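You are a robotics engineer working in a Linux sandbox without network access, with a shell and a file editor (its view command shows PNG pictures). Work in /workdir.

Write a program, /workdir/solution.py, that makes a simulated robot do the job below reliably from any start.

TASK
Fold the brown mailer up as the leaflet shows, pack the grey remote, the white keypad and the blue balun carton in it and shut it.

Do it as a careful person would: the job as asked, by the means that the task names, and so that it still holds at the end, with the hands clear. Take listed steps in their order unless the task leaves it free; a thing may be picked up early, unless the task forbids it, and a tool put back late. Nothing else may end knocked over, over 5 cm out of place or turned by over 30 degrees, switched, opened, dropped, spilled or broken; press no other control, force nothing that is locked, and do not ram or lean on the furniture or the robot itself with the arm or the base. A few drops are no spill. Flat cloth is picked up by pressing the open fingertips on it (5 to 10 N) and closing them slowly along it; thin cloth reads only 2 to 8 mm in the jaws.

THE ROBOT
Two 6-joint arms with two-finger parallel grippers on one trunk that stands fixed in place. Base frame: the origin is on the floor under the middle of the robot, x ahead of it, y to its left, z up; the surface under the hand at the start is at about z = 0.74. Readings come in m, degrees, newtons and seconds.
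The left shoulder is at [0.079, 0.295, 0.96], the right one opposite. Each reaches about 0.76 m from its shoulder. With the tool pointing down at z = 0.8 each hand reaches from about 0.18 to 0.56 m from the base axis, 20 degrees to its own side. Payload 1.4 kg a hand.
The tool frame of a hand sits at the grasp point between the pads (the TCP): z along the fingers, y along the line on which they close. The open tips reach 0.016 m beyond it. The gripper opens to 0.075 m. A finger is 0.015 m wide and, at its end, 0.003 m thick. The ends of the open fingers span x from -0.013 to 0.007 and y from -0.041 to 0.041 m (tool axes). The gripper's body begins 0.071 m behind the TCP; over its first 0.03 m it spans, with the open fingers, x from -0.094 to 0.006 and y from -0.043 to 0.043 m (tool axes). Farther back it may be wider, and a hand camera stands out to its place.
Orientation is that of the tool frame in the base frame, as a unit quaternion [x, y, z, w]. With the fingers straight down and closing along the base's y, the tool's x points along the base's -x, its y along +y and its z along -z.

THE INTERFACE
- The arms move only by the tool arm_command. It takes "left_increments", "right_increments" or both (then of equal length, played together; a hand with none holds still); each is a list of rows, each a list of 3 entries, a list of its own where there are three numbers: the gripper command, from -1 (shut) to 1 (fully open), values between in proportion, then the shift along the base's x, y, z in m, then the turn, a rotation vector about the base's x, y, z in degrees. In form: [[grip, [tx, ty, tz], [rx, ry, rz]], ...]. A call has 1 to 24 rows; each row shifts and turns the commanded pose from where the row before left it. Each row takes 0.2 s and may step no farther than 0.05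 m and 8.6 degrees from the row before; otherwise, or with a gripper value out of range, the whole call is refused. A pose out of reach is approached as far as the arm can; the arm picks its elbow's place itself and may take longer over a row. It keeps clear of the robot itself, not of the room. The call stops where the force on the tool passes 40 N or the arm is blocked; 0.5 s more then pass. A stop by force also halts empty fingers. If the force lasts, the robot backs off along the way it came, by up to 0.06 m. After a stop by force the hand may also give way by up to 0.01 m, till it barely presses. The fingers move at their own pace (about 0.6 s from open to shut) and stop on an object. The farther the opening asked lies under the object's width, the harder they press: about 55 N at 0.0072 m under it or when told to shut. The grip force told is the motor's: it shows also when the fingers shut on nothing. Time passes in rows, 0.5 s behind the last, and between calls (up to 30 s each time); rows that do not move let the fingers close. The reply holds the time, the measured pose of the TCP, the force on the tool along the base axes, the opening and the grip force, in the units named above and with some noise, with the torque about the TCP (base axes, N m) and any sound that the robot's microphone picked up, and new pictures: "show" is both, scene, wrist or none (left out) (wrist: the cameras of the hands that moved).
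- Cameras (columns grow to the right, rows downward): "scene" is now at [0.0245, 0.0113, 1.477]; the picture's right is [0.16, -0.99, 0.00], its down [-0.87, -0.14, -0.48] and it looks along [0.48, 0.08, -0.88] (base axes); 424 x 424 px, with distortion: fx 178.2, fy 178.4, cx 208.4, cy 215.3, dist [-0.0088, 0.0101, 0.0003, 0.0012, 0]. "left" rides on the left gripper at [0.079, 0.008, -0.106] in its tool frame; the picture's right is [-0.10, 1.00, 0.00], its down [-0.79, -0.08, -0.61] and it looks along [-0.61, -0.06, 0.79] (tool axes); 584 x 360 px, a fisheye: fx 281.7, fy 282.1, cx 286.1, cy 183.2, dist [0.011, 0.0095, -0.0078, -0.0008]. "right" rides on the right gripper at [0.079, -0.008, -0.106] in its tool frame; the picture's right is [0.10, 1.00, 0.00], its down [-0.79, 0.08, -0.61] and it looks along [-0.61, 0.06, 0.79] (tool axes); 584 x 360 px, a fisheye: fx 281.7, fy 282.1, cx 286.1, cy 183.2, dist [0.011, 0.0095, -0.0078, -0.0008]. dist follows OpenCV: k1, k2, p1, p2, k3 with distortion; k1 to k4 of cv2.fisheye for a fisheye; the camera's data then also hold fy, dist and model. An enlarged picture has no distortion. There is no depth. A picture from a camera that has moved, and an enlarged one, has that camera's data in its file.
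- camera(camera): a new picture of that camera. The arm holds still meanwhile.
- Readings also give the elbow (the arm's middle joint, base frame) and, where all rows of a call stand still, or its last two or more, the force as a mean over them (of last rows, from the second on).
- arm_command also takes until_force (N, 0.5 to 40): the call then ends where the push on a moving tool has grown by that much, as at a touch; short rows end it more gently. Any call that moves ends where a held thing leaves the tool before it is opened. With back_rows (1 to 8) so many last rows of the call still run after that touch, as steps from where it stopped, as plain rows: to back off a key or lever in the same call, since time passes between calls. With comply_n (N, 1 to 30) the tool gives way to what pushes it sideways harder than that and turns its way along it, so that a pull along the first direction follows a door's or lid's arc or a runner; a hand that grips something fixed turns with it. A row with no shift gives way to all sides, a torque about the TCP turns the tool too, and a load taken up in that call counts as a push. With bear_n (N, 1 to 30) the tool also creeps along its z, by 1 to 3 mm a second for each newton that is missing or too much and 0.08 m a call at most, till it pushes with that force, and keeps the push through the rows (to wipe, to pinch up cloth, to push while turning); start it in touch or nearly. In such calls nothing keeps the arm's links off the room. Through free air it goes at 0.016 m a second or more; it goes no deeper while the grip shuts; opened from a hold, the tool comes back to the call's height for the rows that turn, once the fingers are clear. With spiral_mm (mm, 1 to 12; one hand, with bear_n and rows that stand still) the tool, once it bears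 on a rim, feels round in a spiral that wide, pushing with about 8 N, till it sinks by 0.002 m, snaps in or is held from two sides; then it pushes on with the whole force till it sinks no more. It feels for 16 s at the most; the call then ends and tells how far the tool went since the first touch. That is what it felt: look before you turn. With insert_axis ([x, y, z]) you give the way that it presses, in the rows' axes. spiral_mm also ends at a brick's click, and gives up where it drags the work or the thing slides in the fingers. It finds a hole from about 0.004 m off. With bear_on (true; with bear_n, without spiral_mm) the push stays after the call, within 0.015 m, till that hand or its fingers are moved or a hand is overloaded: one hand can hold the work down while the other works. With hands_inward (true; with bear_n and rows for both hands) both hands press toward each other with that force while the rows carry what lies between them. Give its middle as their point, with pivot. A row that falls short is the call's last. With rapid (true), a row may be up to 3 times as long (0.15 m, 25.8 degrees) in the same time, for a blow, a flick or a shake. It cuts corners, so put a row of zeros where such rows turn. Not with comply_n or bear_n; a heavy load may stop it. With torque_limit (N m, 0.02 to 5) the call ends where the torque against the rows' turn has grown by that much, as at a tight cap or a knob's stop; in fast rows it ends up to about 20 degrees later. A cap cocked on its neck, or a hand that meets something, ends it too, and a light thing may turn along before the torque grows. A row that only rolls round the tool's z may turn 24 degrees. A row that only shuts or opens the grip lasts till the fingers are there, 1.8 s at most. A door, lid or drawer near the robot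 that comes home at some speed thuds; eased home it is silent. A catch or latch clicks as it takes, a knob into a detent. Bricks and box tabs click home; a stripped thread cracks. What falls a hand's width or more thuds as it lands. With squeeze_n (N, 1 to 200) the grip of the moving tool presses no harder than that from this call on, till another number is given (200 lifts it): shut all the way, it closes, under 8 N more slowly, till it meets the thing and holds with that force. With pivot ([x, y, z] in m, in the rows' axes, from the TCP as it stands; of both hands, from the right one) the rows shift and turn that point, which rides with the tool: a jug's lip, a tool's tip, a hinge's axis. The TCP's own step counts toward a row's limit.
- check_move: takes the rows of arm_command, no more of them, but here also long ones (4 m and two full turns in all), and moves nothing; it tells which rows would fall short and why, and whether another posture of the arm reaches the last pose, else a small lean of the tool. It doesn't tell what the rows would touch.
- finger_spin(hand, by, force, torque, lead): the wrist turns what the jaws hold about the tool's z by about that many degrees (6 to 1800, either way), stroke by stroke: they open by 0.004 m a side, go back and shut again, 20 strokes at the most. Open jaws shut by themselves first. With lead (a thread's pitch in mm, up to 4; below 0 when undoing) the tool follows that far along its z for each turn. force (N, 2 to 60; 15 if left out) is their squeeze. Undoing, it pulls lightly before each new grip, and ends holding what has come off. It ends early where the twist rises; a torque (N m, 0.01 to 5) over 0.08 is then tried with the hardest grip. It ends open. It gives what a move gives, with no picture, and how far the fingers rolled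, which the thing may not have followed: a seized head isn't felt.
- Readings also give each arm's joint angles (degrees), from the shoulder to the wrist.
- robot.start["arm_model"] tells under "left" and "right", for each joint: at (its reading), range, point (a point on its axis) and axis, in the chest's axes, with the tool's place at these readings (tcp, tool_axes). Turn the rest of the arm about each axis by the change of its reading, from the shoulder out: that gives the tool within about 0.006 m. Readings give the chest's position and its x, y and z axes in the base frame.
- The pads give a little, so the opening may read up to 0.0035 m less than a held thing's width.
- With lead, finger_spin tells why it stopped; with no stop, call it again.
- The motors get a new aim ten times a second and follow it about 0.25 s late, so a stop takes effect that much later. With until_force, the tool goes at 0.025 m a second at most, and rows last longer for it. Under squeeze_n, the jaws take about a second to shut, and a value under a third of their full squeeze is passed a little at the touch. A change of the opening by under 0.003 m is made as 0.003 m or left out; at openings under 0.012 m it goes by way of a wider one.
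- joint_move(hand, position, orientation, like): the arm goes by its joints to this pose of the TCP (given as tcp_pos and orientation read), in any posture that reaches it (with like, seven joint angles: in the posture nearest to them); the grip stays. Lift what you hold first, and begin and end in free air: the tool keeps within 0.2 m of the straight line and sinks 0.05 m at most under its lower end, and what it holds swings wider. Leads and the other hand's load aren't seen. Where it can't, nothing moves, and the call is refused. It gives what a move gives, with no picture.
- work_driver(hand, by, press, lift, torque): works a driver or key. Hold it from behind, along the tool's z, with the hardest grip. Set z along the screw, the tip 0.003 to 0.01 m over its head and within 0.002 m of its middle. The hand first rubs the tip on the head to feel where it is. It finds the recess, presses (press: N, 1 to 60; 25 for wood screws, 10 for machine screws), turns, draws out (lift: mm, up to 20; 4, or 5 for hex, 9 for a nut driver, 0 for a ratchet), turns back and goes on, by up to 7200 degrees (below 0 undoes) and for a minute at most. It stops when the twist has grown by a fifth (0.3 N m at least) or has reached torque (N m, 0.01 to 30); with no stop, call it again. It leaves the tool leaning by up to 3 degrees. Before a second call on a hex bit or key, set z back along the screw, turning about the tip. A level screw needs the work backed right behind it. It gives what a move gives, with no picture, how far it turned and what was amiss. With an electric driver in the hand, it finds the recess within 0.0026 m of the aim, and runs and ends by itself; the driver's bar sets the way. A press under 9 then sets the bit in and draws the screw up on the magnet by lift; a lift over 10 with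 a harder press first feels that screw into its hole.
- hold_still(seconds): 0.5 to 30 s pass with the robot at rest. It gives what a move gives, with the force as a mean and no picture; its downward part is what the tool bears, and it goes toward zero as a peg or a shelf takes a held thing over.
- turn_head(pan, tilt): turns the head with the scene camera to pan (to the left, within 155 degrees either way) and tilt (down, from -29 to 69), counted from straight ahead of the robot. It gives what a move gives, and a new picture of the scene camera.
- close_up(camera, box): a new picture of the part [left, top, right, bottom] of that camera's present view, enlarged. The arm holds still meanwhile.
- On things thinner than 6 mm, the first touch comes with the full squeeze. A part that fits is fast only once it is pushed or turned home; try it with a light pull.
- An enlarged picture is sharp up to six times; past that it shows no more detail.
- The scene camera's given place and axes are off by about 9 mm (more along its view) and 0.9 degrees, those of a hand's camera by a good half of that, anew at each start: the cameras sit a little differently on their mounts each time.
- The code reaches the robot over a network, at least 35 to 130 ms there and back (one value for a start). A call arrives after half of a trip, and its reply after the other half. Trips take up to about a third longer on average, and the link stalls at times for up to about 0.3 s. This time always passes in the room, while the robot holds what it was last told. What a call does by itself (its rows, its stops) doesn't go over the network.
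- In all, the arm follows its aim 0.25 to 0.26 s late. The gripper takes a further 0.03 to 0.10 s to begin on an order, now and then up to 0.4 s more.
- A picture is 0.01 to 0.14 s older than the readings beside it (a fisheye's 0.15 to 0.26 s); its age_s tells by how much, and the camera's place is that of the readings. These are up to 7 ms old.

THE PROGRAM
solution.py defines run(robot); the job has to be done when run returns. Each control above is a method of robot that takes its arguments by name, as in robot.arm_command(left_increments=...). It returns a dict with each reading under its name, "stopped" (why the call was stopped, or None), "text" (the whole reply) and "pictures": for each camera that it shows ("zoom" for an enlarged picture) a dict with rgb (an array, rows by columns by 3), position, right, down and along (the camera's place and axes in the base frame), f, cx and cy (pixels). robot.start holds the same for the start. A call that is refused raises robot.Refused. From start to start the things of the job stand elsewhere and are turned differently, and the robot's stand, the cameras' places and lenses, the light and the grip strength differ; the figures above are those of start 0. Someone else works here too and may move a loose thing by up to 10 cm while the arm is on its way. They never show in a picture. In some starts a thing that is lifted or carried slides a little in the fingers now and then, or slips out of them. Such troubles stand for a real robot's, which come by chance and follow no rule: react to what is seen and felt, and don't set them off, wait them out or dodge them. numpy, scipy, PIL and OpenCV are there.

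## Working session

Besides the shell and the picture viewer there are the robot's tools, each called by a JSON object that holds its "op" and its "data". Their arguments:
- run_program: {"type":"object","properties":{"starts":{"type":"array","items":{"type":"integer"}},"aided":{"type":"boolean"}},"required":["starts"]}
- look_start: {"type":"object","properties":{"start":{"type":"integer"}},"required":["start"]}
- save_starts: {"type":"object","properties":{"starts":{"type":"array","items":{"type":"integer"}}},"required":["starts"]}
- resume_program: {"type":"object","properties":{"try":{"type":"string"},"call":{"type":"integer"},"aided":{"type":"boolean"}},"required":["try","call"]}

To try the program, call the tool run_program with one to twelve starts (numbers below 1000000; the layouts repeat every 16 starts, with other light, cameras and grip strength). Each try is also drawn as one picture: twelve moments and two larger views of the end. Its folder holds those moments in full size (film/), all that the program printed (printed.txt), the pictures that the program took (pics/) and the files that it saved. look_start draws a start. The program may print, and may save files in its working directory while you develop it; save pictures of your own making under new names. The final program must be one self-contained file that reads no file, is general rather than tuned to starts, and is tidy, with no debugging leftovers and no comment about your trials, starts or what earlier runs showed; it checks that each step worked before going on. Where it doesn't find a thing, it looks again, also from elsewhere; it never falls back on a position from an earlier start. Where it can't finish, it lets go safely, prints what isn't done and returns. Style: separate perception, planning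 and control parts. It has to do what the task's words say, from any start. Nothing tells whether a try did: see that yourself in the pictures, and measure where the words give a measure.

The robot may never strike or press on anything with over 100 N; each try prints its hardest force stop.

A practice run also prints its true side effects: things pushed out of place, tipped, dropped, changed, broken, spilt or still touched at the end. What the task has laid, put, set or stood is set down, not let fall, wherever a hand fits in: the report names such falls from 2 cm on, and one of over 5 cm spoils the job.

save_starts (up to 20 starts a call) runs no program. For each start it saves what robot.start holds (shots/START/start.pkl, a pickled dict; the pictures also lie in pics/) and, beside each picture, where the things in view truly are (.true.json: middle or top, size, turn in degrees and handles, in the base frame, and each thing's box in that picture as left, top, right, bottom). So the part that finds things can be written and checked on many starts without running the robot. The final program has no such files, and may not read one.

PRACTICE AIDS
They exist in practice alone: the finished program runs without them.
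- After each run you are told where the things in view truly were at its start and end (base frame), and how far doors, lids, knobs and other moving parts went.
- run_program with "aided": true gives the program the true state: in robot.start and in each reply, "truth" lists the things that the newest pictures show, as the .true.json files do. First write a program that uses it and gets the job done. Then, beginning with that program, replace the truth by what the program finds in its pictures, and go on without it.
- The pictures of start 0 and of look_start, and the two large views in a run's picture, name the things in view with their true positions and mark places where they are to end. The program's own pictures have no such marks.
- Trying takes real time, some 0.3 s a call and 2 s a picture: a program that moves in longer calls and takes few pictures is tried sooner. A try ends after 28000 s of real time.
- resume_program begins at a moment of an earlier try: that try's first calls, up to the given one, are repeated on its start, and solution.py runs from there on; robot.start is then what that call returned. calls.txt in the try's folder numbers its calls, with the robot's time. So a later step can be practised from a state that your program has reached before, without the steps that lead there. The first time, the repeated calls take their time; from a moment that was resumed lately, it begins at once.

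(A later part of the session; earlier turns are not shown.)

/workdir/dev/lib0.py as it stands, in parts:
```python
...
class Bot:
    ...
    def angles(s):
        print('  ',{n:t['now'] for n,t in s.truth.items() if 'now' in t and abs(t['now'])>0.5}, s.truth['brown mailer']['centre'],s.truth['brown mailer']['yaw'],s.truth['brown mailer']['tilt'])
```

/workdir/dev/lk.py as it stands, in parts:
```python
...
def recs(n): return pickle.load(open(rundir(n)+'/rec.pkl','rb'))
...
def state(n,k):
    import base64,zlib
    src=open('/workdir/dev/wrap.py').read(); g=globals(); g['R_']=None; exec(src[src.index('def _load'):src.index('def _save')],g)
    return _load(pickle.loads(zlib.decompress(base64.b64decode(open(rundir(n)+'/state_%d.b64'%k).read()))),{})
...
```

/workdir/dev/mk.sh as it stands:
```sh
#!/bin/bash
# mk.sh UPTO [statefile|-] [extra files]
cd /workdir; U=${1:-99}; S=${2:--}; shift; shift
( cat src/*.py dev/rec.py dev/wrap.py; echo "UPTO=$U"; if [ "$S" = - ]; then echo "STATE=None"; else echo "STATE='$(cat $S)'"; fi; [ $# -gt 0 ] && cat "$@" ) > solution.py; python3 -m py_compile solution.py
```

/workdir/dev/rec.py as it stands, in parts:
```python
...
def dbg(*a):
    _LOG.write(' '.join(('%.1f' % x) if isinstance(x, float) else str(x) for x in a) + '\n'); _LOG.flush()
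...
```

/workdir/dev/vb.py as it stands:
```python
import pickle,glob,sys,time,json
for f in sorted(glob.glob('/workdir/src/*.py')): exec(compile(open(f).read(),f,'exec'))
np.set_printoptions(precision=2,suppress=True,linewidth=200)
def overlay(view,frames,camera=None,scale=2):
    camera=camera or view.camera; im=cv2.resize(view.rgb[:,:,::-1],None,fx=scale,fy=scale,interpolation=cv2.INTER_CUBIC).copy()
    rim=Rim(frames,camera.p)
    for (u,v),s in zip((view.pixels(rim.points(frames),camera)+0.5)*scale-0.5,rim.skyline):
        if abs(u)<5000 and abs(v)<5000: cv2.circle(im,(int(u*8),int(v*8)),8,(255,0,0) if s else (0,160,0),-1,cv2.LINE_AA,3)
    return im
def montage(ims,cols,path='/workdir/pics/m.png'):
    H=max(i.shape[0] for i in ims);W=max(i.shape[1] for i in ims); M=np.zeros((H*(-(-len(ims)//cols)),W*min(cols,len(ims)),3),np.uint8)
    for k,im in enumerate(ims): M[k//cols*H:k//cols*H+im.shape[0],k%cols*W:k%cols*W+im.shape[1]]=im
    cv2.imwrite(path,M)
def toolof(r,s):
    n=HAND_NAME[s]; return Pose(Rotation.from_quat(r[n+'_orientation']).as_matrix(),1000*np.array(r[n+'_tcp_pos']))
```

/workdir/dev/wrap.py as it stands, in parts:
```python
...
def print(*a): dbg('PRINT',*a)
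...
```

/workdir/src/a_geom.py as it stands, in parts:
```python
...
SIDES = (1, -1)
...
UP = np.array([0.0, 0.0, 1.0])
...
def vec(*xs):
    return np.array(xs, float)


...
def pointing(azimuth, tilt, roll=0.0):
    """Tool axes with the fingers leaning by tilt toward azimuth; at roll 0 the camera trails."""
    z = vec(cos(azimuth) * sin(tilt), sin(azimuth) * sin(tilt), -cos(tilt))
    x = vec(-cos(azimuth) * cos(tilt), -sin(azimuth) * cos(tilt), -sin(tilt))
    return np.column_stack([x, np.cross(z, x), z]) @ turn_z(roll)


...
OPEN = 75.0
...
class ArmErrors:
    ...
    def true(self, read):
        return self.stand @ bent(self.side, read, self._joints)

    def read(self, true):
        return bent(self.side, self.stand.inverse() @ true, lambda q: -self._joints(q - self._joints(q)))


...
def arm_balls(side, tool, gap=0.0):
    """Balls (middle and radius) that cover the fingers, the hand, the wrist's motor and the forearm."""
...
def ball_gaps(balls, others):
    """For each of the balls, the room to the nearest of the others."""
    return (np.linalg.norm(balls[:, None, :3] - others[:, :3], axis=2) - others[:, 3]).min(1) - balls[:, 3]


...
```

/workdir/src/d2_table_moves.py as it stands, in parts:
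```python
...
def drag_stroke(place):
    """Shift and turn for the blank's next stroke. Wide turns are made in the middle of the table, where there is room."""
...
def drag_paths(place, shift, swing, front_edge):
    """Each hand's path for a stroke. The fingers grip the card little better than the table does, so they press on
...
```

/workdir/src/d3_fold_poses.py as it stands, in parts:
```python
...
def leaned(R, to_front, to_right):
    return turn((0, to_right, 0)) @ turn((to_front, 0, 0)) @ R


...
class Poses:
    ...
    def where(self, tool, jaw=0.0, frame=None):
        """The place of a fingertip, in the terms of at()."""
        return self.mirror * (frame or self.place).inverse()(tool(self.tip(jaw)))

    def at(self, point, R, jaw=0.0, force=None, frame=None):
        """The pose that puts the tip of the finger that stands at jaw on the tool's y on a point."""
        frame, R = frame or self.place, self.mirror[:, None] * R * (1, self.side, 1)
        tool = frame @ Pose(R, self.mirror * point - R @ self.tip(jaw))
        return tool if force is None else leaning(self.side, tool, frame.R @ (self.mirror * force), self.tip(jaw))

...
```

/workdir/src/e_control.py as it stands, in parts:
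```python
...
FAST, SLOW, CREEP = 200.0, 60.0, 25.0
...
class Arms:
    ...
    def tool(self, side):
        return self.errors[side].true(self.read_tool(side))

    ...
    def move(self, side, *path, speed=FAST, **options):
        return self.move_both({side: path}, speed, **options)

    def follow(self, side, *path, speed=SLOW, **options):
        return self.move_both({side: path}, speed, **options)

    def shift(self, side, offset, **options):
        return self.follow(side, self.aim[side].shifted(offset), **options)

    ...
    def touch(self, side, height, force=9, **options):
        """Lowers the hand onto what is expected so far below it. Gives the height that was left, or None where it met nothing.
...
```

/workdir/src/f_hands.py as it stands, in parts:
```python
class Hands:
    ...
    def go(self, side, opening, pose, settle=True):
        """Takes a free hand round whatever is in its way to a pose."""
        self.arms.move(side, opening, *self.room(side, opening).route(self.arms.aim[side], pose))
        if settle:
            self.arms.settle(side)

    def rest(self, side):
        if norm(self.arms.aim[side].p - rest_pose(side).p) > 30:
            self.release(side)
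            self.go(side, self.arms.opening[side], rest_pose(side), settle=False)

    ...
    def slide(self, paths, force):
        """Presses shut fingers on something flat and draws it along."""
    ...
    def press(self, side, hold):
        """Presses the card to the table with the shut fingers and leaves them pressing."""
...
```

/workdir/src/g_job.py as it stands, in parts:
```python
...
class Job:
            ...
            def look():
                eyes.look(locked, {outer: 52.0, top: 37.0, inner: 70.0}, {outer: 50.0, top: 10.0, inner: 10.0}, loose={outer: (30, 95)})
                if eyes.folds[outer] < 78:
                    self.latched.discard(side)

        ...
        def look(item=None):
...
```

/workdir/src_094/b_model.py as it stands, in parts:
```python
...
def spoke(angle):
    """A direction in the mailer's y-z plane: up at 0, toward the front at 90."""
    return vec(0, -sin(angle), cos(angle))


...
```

```bash
cd /workdir && cat > /tmp/x1.py <<'EOF'
def peel2(self, tilt, force, angles, speed, up=1, x=45, side_lean=8):
    arms, poses = self.arms, self.poses(1)
    P=lambda point,f=None: poses.at(point, leaned(pointing(90, tilt, -90), 0, side_lean), OPEN / 2, f)
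    self.go(1, OPEN, P(vec(x, -134, 50)))
    arms.move(1, P(vec(x, -134, 14)))
    arms.touch(1, 14)
    down = poses.where(arms.tool(1), OPEN / 2)
    arms.follow(1, P(down, -4 * UP), P(down + (0, 18, 0), (0, 3, -4)), speed=CREEP)
    edge = np.minimum(poses.where(arms.tool(1), OPEN / 2), (np.inf, np.inf, down[2]))
    arms.follow(1, *[P(edge, (0, force, -4))] * 2)
    pushed = poses.where(arms.tool(1), OPEN / 2)
    path, crease = [], edge + (0, 179.5, 0)
    for angle in angles:
        outward = spoke(90 - angle)
        path.append(P(crease + 179.5 * outward, up*UP - force * outward))
    arms.follow(1, *path, speed=speed)
    r=(poses.where(arms.tool(1), OPEN / 2) - crease) @ outward
    dbg('peel',tilt,force,angles,speed,down,edge,pushed,r)
    if r>169.5:
        arms.follow(1, *(P(crease + 179.5 * spoke(90-a), -0.5*force * spoke(90-a)) for a in angles[::-1][1:]), speed=100)
    arms.shift(1, poses.place.R @ (0, -40, 10), speed=FAST); self.eyes.look(loose={'back':(0,30)})
    return r>169.5
def body(job):
    h=job.hands; h.press(-1,'back panel'); job.eyes.look()
    for v in ((4,13,(9,20),240),(4,13,(9,20),240),(7,13,(9,20),240),(4,18,(2,5,10,20),60),(0,13,(9,20),240),(4,13,(2,5,10,20),60)):
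        peel2(h,*v)
EOF
dev/mk.sh 2 runs/095_start71/state_181.b64 /tmp/x1.py
```

```text
(no output)
```

{"op": "resume_program", "data": {"try": "095_start71", "call": 181, "aided": true}}

```text
start 71: the program ran to its end; ended at 325 s after 78 calls; force stops 0; side effects: spares box back is still touched; picture: runs/099_start71/film.png
truly, at the start (base frame, m): brown mailer middle [0.397, -0.035, 0.741], turned -78.0 degrees; grey remote middle [0.336, 0.267, 0.748], turned 94.0 degrees; brown mailer inside top [0.401, -0.035, 0.743], turned -78.0 degrees; white keypad middle [0.355, -0.294, 0.748], turned -115.0 degrees; blue balun carton middle [0.345, -0.478, 0.748], turned -129.0 degrees; brown mailer left front ear middle [0.285, 0.063, 0.741], turned to -0.0 degrees (shut 90.0, open 0.0); brown mailer front wall middle [0.309, -0.054, 0.741], turned to 0.0 degrees (shut 90.0, open 0.0); brown mailer left outer wall middle [0.369, 0.094, 0.741], turned to -0.0 degrees (shut 90.0, open 0.0); brown mailer right inner wall middle [0.44, -0.236, 0.741], turned to 0.0 degrees (shut 90.0, open 0.0); brown mailer right front ear middle [0.335, -0.172, 0.741], turned to -0.0 degrees (shut 90.0, open 0.0); brown mailer left wall top middle [0.361, 0.13, 0.741], turned to 0.0 degrees (shut 90.0, open 0.0); brown mailer right wall top middle [0.432, -0.201, 0.741], turned to 0.0 degrees (shut 90.0, open 0.0); brown mailer left inner wall middle [0.354, 0.165, 0.741], turned to 0.0 degrees (shut 90.0, open 0.0); brown mailer right outer wall middle [0.425, -0.164, 0.741], turned to -0.0 degrees (shut 90.0, open 0.0); brown mailer left back ear middle [0.458, 0.101, 0.741], turned to 0.0 degrees (shut 90.0, open 0.0); brown mailer back wall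 middle [0.485, -0.016, 0.741], turned to -0.0 degrees (shut 90.0, open 0.0)
truly, at the end (base frame, m): brown mailer middle [0.46, 0.016, 0.744], turned -60.0 degrees; grey remote middle [0.278, 0.28, 0.748], turned 136.0 degrees; brown mailer inside top [0.464, 0.018, 0.745], turned -60.0 degrees; white keypad middle [0.322, -0.331, 0.748], turned -119.0 degrees; blue balun carton middle [0.345, -0.478, 0.748], turned -129.0 degrees; brown mailer back wall middle [0.538, 0.06, 0.741], turned to 2.1 degrees (shut 90.0, open 0.0); brown mailer front wall middle [0.382, -0.029, 0.747], turned to 0.8 degrees (shut 90.0, open 0.0); brown mailer right front ear middle [0.443, -0.133, 0.747], turned to -0.0 degrees (shut 90.0, open 0.0); brown mailer lid middle [0.615, 0.105, 0.742], turned to 0.2 degrees (shut 90.0, open 0.0); brown mailer left back ear middle [0.477, 0.164, 0.742], turned to 0.2 degrees (shut 90.0, open 0.0); brown mailer left lid wing middle [0.559, 0.201, 0.742], turned to 0.2 degrees (shut 90.0, open 0.0); brown mailer left outer wall middle [0.394, 0.13, 0.744], turned to 0.9 degrees (shut 90.0, open 0.0); brown mailer right back ear middle [0.597, -0.044, 0.742], turned to 0.1 degrees (shut 90.0, open 0.0); brown mailer right outer wall middle [0.526, -0.099, 0.744], turned to 0.8 degrees (shut 90.0, open 0.0); brown mailer right lid wing middle [0.671, 0.008, 0.742], turned to 0.1 degrees (shut 90.0, open 0.0); brown mailer left front ear middle [0.324, 0.075, 0.747], turned to 0.2 degrees (shut 90.0, open 0.0)
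truly, parts that move: brown mailer left front ear turns from 90 (shut) to 0 (open) degrees: -0 at the start, -0.1 to 0.2 on the way, 0.2 at the end; brown mailer front wall turns from 90 (shut) to 0 (open) degrees: 0 at the start, -0.6 to 6.9 on the way, 0.8 at the end; brown mailer left outer wall turns from 90 (shut) to 0 (open) degrees: -0 at the start, -0 to 1.7 on the way, 0.9 at the end; brown mailer right inner wall turns from 90 (shut) to 0 (open) degrees: 0 at the start, 0 to 0 on the way, 0 at the end; brown mailer right front ear turns from 90 (shut) to 0 (open) degrees: -0 at the start, -0.1 to 0.1 on the way, -0 at the end; brown mailer left wall top turns from 90 (shut) to 0 (open) degrees: 0 at the start, 0 to 0 on the way, -0 at the end; brown mailer right wall top turns from 90 (shut) to 0 (open) degrees: 0 at the start, 0 to 0 on the way, -0 at the end; brown mailer left inner wall turns from 90 (shut) to 0 (open) degrees: 0 at the start, 0 to 0 on the way, 0 at the end
```

```bash
cd /workdir && cut -c1-150 runs/099_start71/log.txt
```

```text
> press -1 back panel #181-189 t244 
  look #190  (443,14,-66) q0.95 err -0,0,-0.0 
peel 4 13 (9, 20) 240 [  46.3 -135.5    0.6] [  48.5 -121.6    0.6] [  50.9 -118.6    2. ] 162.1
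  look #201  (446,13,-65) q0.92 err -0,1,0.3 back=-0/0
peel 4 13 (9, 20) 240 [  44.6 -132.5    0.9] [  45.7 -121.8    0.9] [  47.5 -119.7    2.1] 164.1
  look #213  (447,12,-64) q0.93 err 0,0,-0.4 back=-0/0
peel 7 13 (9, 20) 240 [  45.9 -136.1    0.8] [  47.9 -121.9    0.8] [  49.6 -119.6    2.2] 160.7
  look #224  (449,11,-63) q0.93 err 0,0,-0.6 back=0/1
peel 4 18 (2, 5, 10, 20) 60 [  45.5 -133.5    0.8] [  45.  -121.8    0.8] [  48.  -117.6    3.9] 173.6
  look #236  (453,11,-62) q0.83 err -1,1,-0.5 tilt2 back=1/2
peel 0 13 (9, 20) 240 [  45.4 -132.8    3.1] [  45.8 -122.2    3.1] [  46.5 -120.2    5.7] 153.8
  look #247  (454,10,-61) q0.94 err 0,-0,-0.4 back=0/0
peel 4 13 (2, 5, 10, 20) 60 [  44.6 -136.4    1. ] [  42.7 -121.9    1. ] [  41.9 -120.1    2.1] 177.9
  look #259  (455,10,-62) q0.87 err 0,1,-0.7 tilt2 back=1/2
```

```bash
cd /workdir && cat > /tmp/x1.py <<'EOF'
def peel2(self, tilt, force, dn, speed, x=45, side_lean=8, up=1):
    arms, poses = self.arms, self.poses(1)
    P=lambda point,f=None: poses.at(point, leaned(pointing(90, tilt, -90), 0, side_lean), OPEN / 2, f)
    self.go(1, OPEN, P(vec(x, -134, 30)),settle=False)
    arms.move(1, P(vec(x, -134, 14)))
    arms.touch(1, 14)
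    down = poses.where(arms.tool(1), OPEN / 2)
    arms.follow(1, P(down, -4 * UP), P(down + (0, 18, 0), (0, 3, -4)), speed=CREEP)
    edge = np.minimum(poses.where(arms.tool(1), OPEN / 2), (np.inf, np.inf, down[2]))
    arms.follow(1, *[P(edge, (0, force, -dn))] * 2)
    pushed = poses.where(arms.tool(1), OPEN / 2)
    path, crease = [], edge + (0, 179.5, 0)
    for angle in (1,2,5,8,11):
        outward = spoke(90 - angle)
        path.append(P(crease + 179.5 * outward, up*UP - force * outward))
    arms.follow(1, *path, speed=speed)
    r=(poses.where(arms.tool(1), OPEN / 2) - crease) @ outward
    dbg('peel',tilt,force,dn,speed,x,side_lean,pushed-edge,'r %.0f'%r,'back',R_.ang['back'])
    arms.shift(1, poses.place.R @ (0, -45, 0), speed=FAST); self.eyes.look()
def body(job):
    h=job.hands; h.press(-1,'back panel'); job.eyes.look()
    for v in VS:
        peel2(h,*v)
        if job.eyes.place.p[0]>456:
            h.rest(1); h.rest(-1); h.slide(drag_paths(job.eyes.place,*drag_stroke(job.eyes.place),200),20); job.eyes.look(); h.press(-1,'back panel'); job.eyes.look()
VS=[(t,f,d,s) for s in (25,60) for t in (4,7) for f in (13,18) for d in (4,10)]
EOF
dev/mk.sh 2 runs/095_start71/state_181.b64 /tmp/x1.py
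```

```text
(no output)
```

{"op": "resume_program", "data": {"try": "095_start71", "call": 181, "aided": true}}

```text
start 71: the program ran to its end; ended at 246 s after 10 calls; force stops 1, the hardest at 40 N; side effects: spares box back is still touched; picture: runs/100_start71/film.png
truly, at the start (base frame, m): brown mailer middle [0.397, -0.035, 0.741], turned -78.0 degrees; grey remote middle [0.336, 0.267, 0.748], turned 94.0 degrees; brown mailer inside top [0.401, -0.035, 0.743], turned -78.0 degrees; white keypad middle [0.355, -0.294, 0.748], turned -115.0 degrees; blue balun carton middle [0.345, -0.478, 0.748], turned -129.0 degrees; brown mailer left front ear middle [0.285, 0.063, 0.741], turned to -0.0 degrees (shut 90.0, open 0.0); brown mailer front wall middle [0.309, -0.054, 0.741], turned to 0.0 degrees (shut 90.0, open 0.0); brown mailer left outer wall middle [0.369, 0.094, 0.741], turned to -0.0 degrees (shut 90.0, open 0.0); brown mailer right inner wall middle [0.44, -0.236, 0.741], turned to 0.0 degrees (shut 90.0, open 0.0); brown mailer right front ear middle [0.335, -0.172, 0.741], turned to -0.0 degrees (shut 90.0, open 0.0); brown mailer left wall top middle [0.361, 0.13, 0.741], turned to 0.0 degrees (shut 90.0, open 0.0); brown mailer right wall top middle [0.432, -0.201, 0.741], turned to 0.0 degrees (shut 90.0, open 0.0); brown mailer left inner wall middle [0.354, 0.165, 0.741], turned to 0.0 degrees (shut 90.0, open 0.0); brown mailer right outer wall middle [0.425, -0.164, 0.741], turned to -0.0 degrees (shut 90.0, open 0.0); brown mailer left back ear middle [0.458, 0.101, 0.741], turned to 0.0 degrees (shut 90.0, open 0.0); brown mailer back wall middle [0.485, -0.016, 0.741], turned to -0.0 degrees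 (shut 90.0, open 0.0)
truly, at the end (base frame, m): brown mailer middle [0.439, 0.018, 0.742], turned -64.0 degrees; grey remote middle [0.278, 0.28, 0.748], turned 136.0 degrees; brown mailer inside top [0.442, 0.019, 0.743], turned -64.0 degrees; blue balun carton middle [0.345, -0.478, 0.748], turned -129.0 degrees; brown mailer back wall middle [0.52, 0.057, 0.741], turned to 0.0 degrees (shut 90.0, open 0.0); brown mailer right outer wall middle [0.496, -0.101, 0.742], turned to 0.1 degrees (shut 90.0, open 0.0); brown mailer right wall top middle [0.512, -0.134, 0.742], turned to 0.0 degrees (shut 90.0, open 0.0); brown mailer right back ear middle [0.571, -0.052, 0.742], turned to 0.1 degrees (shut 90.0, open 0.0); brown mailer lid middle [0.6, 0.095, 0.742], turned to 0.0 degrees (shut 90.0, open 0.0); brown mailer left back ear middle [0.467, 0.164, 0.742], turned to 0.1 degrees (shut 90.0, open 0.0); brown mailer right front ear middle [0.411, -0.129, 0.742], turned to 0.1 degrees (shut 90.0, open 0.0); brown mailer right inner wall middle [0.528, -0.167, 0.742], turned to 0.0 degrees (shut 90.0, open 0.0); brown mailer left lid wing middle [0.551, 0.196, 0.742], turned to 0.1 degrees (shut 90.0, open 0.0); brown mailer left outer wall middle [0.382, 0.137, 0.742], turned to 0.0 degrees (shut 90.0, open 0.0); brown mailer front wall middle [0.358, -0.021, 0.742], turned to 0.0 degrees (shut 90.0, open 0.0); brown mailer right lid wing middle [0.648, -0.006, 0.742], turned to 0.2 degrees (shut 90.0, open 0.0)
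truly, parts that move: brown mailer left front ear turns from 90 (shut) to 0 (open) degrees: -0 at the start, -0 to -0 on the way, -0 at the end; brown mailer front wall turns from 90 (shut) to 0 (open) degrees: 0 at the start, 0 to 0 on the way, 0 at the end; brown mailer left outer wall turns from 90 (shut) to 0 (open) degrees: -0 at the start, -0 to 0.1 on the way, 0 at the end; brown mailer right inner wall turns from 90 (shut) to 0 (open) degrees: 0 at the start, 0 to 0 on the way, 0 at the end; brown mailer right front ear turns from 90 (shut) to 0 (open) degrees: -0 at the start, -0 to 0.1 on the way, 0.1 at the end; brown mailer left wall top turns from 90 (shut) to 0 (open) degrees: 0 at the start, 0 to 0 on the way, 0 at the end; brown mailer right wall top turns from 90 (shut) to 0 (open) degrees: 0 at the start, 0 to 0 on the way, 0 at the end; brown mailer left inner wall turns from 90 (shut) to 0 (open) degrees: 0 at the start, 0 to 0 on the way, 0 at the end
CRASH
```

```bash
cd /workdir && grep -v "look" runs/100_start71/log.txt | cut -c1-100
```

```text
> press -1 back panel #181-189 t244 
  STOP 191 stopped in row 8 (right hand): the force on the tool passed its limit at 40 N (the readin
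      ~~~~^^^^^
  File "solution.py", line 2420, in body
    peel2(h,*v)
    ~~~~~^^^^^^
  File "solution.py", line 2401, in peel2
    self.go(1, OPEN, P(vec(x, -134, 30)),settle=False)
    ~~~~~~~^^^^^^^^^^^^^^^^^^^^^^^^^^^^^^^^^^^^^^^^^^^
  File "solution.py", line 1541, in go
    self.arms.move(side, opening, *self.room(side, opening).route(self.arms.aim[side], pose))
    ~~~~~~~~~~~~~~^^^^^^^^^^^^^^^^^^^^^^^^^^^^^^^^^^^^^^^^^^^^^^^^^^^^^^^^^^^^^^^^^^^^^^^^^^^
  File "solution.py", line 1493, in move
    return self.move_both({side: path}, speed, **options)
           ~~~~~~~~~~~~~~^^^^^^^^^^^^^^^^^^^^^^^^^^^^^^^^
  File "solution.py", line 1488, in move_both
    raise Setback(stop)
<run_path>.Setback: stopped in row 8 (right hand): the force on the tool passed its limit at 40 N (t
```

```bash
cd /workdir && cp runs/095_start71/state_181.b64 runs/100_start71/ && python3 - <<'EOF'
exec(open('/workdir/dev/lk.py').read().split("if __name__")[0])
np.set_printoptions(precision=0,suppress=True,linewidth=220)
k,job,G,*_=state('100_start71',181)
for c in recs('100_start71')[-3:]:
    if 'left_tcp_pos' not in c['r']: continue
    T={s:job.arms.errors[s].true(toolof(c['r'],s)) for s in SIDES}
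    print(c['n'],T[1].p,T[-1].p,c['r']['right_ft_force'],c['r']['left_ft_force'],c['r']['right_joint angles'],ball_gaps(arm_balls(1,T[1],75),arm_balls(-1,T[-1],0)).min())
    if 'right_increments' in c['kw']: print([(np.round(1000*np.array(r[1])).astype(int).tolist(),np.round(r[2]).astype(int).tolist()) for r in c['kw']['right_increments']])
EOF
```

```text
189 [488. -51. 786.] [515.  72. 756.] [-10.7, -7.0, 0.1] [-2.6, 1.7, 21.4] [28.6, 79.9, 0.0, 18.8, 78.5, 89.3, 28.4] 14.612058881504709
191 [461. -80. 768.] [504.  70. 759.] [-3.3, -3.4, -0.5] [5.3, -1.0, 6.4] [31.5, 61.7, 0.0, 59.2, 55.0, 94.1, -1.7] 17.163379827451905
[([-5, 4, 0], [2, -1, 7]), ([-7, -1, 0], [0, 0, 7]), ([-7, -1, 0], [0, -1, 7]), ([-7, -1, 0], [0, -1, 7]), ([-7, -1, 0], [0, -1, 7]), ([-7, -1, 0], [0, -1, 7]), ([-7, -1, 0], [0, -1, 7]), ([-7, -1, 0], [0, -1, 7]), ([-7, -1, 0], [0, -1, 7]), ([-7, -1, 0], [0, -1, 7]), ([-7, -1, 0], [0, -1, 7]), ([-7, -1, 0], [0, -1, 7]), ([-7, -1, 0], [0, -1, 7]), ([-7, -1, 0], [0, -1, 7]), ([-7, -1, 0], [0, -1, 7]), ([-7, -1, 0], [0, -1, 7])]
```

```bash
cd /workdir; ls; wc -l src/*.py; cat /tmp/x1.py; cat dev/mk.sh
```

```text
__pycache__
dev
pics
runs
shots
solution.py
src
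src_094
start0
   239 src/a_geom.py
    83 src/b_model.py
   194 src/c1_vision.py
    55 src/c2_calibration.py
   156 src/c3_table.py
   105 src/c4_tracker.py
   135 src/c5_eyes.py
   106 src/d1_routes.py
   153 src/d2_table_moves.py
   164 src/d3_fold_poses.py
   131 src/e_control.py
   407 src/f_hands.py
   322 src/g_job.py
  2250 total
def peel2(self, tilt, force, dn, speed, x=45, side_lean=8, up=1):
    arms, poses = self.arms, self.poses(1)
    P=lambda point,f=None: poses.at(point, leaned(pointing(90, tilt, -90), 0, side_lean), OPEN / 2, f)
    self.go(1, OPEN, P(vec(x, -134, 30)),settle=False)
    arms.move(1, P(vec(x, -134, 14)))
    arms.touch(1, 14)
    down = poses.where(arms.tool(1), OPEN / 2)
    arms.follow(1, P(down, -4 * UP), P(down + (0, 18, 0), (0, 3, -4)), speed=CREEP)
    edge = np.minimum(poses.where(arms.tool(1), OPEN / 2), (np.inf, np.inf, down[2]))
    arms.follow(1, *[P(edge, (0, force, -dn))] * 2)
    pushed = poses.where(arms.tool(1), OPEN / 2)
    path, crease = [], edge + (0, 179.5, 0)
    for angle in (1,2,5,8,11):
        outward = spoke(90 - angle)
        path.append(P(crease + 179.5 * outward, up*UP - force * outward))
    arms.follow(1, *path, speed=speed)
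    r=(poses.where(arms.tool(1), OPEN / 2) - crease) @ outward
    dbg('peel',tilt,force,dn,speed,x,side_lean,pushed-edge,'r %.0f'%r,'back',R_.ang['back'])
    arms.shift(1, poses.place.R @ (0, -45, 0), speed=FAST); self.eyes.look()
def body(job):
    h=job.hands; h.press(-1,'back panel'); job.eyes.look()
    for v in VS:
        peel2(h,*v)
        if job.eyes.place.p[0]>456:
            h.rest(1); h.rest(-1); h.slide(drag_paths(job.eyes.place,*drag_stroke(job.eyes.place),200),20); job.eyes.look(); h.press(-1,'back panel'); job.eyes.look()
VS=[(t,f,d,s) for s in (25,60) for t in (4,7) for f in (13,18) for d in (4,10)]
#!/bin/bash
# mk.sh UPTO [statefile|-] [extra files]
cd /workdir; U=${1:-99}; S=${2:--}; shift; shift
( cat src/*.py dev/rec.py dev/wrap.py; echo "UPTO=$U"; if [ "$S" = - ]; then echo "STATE=None"; else echo "STATE='$(cat $S)'"; fi; [ $# -gt 0 ] && cat "$@" ) > solution.py; python3 -m py_compile solution.py
```

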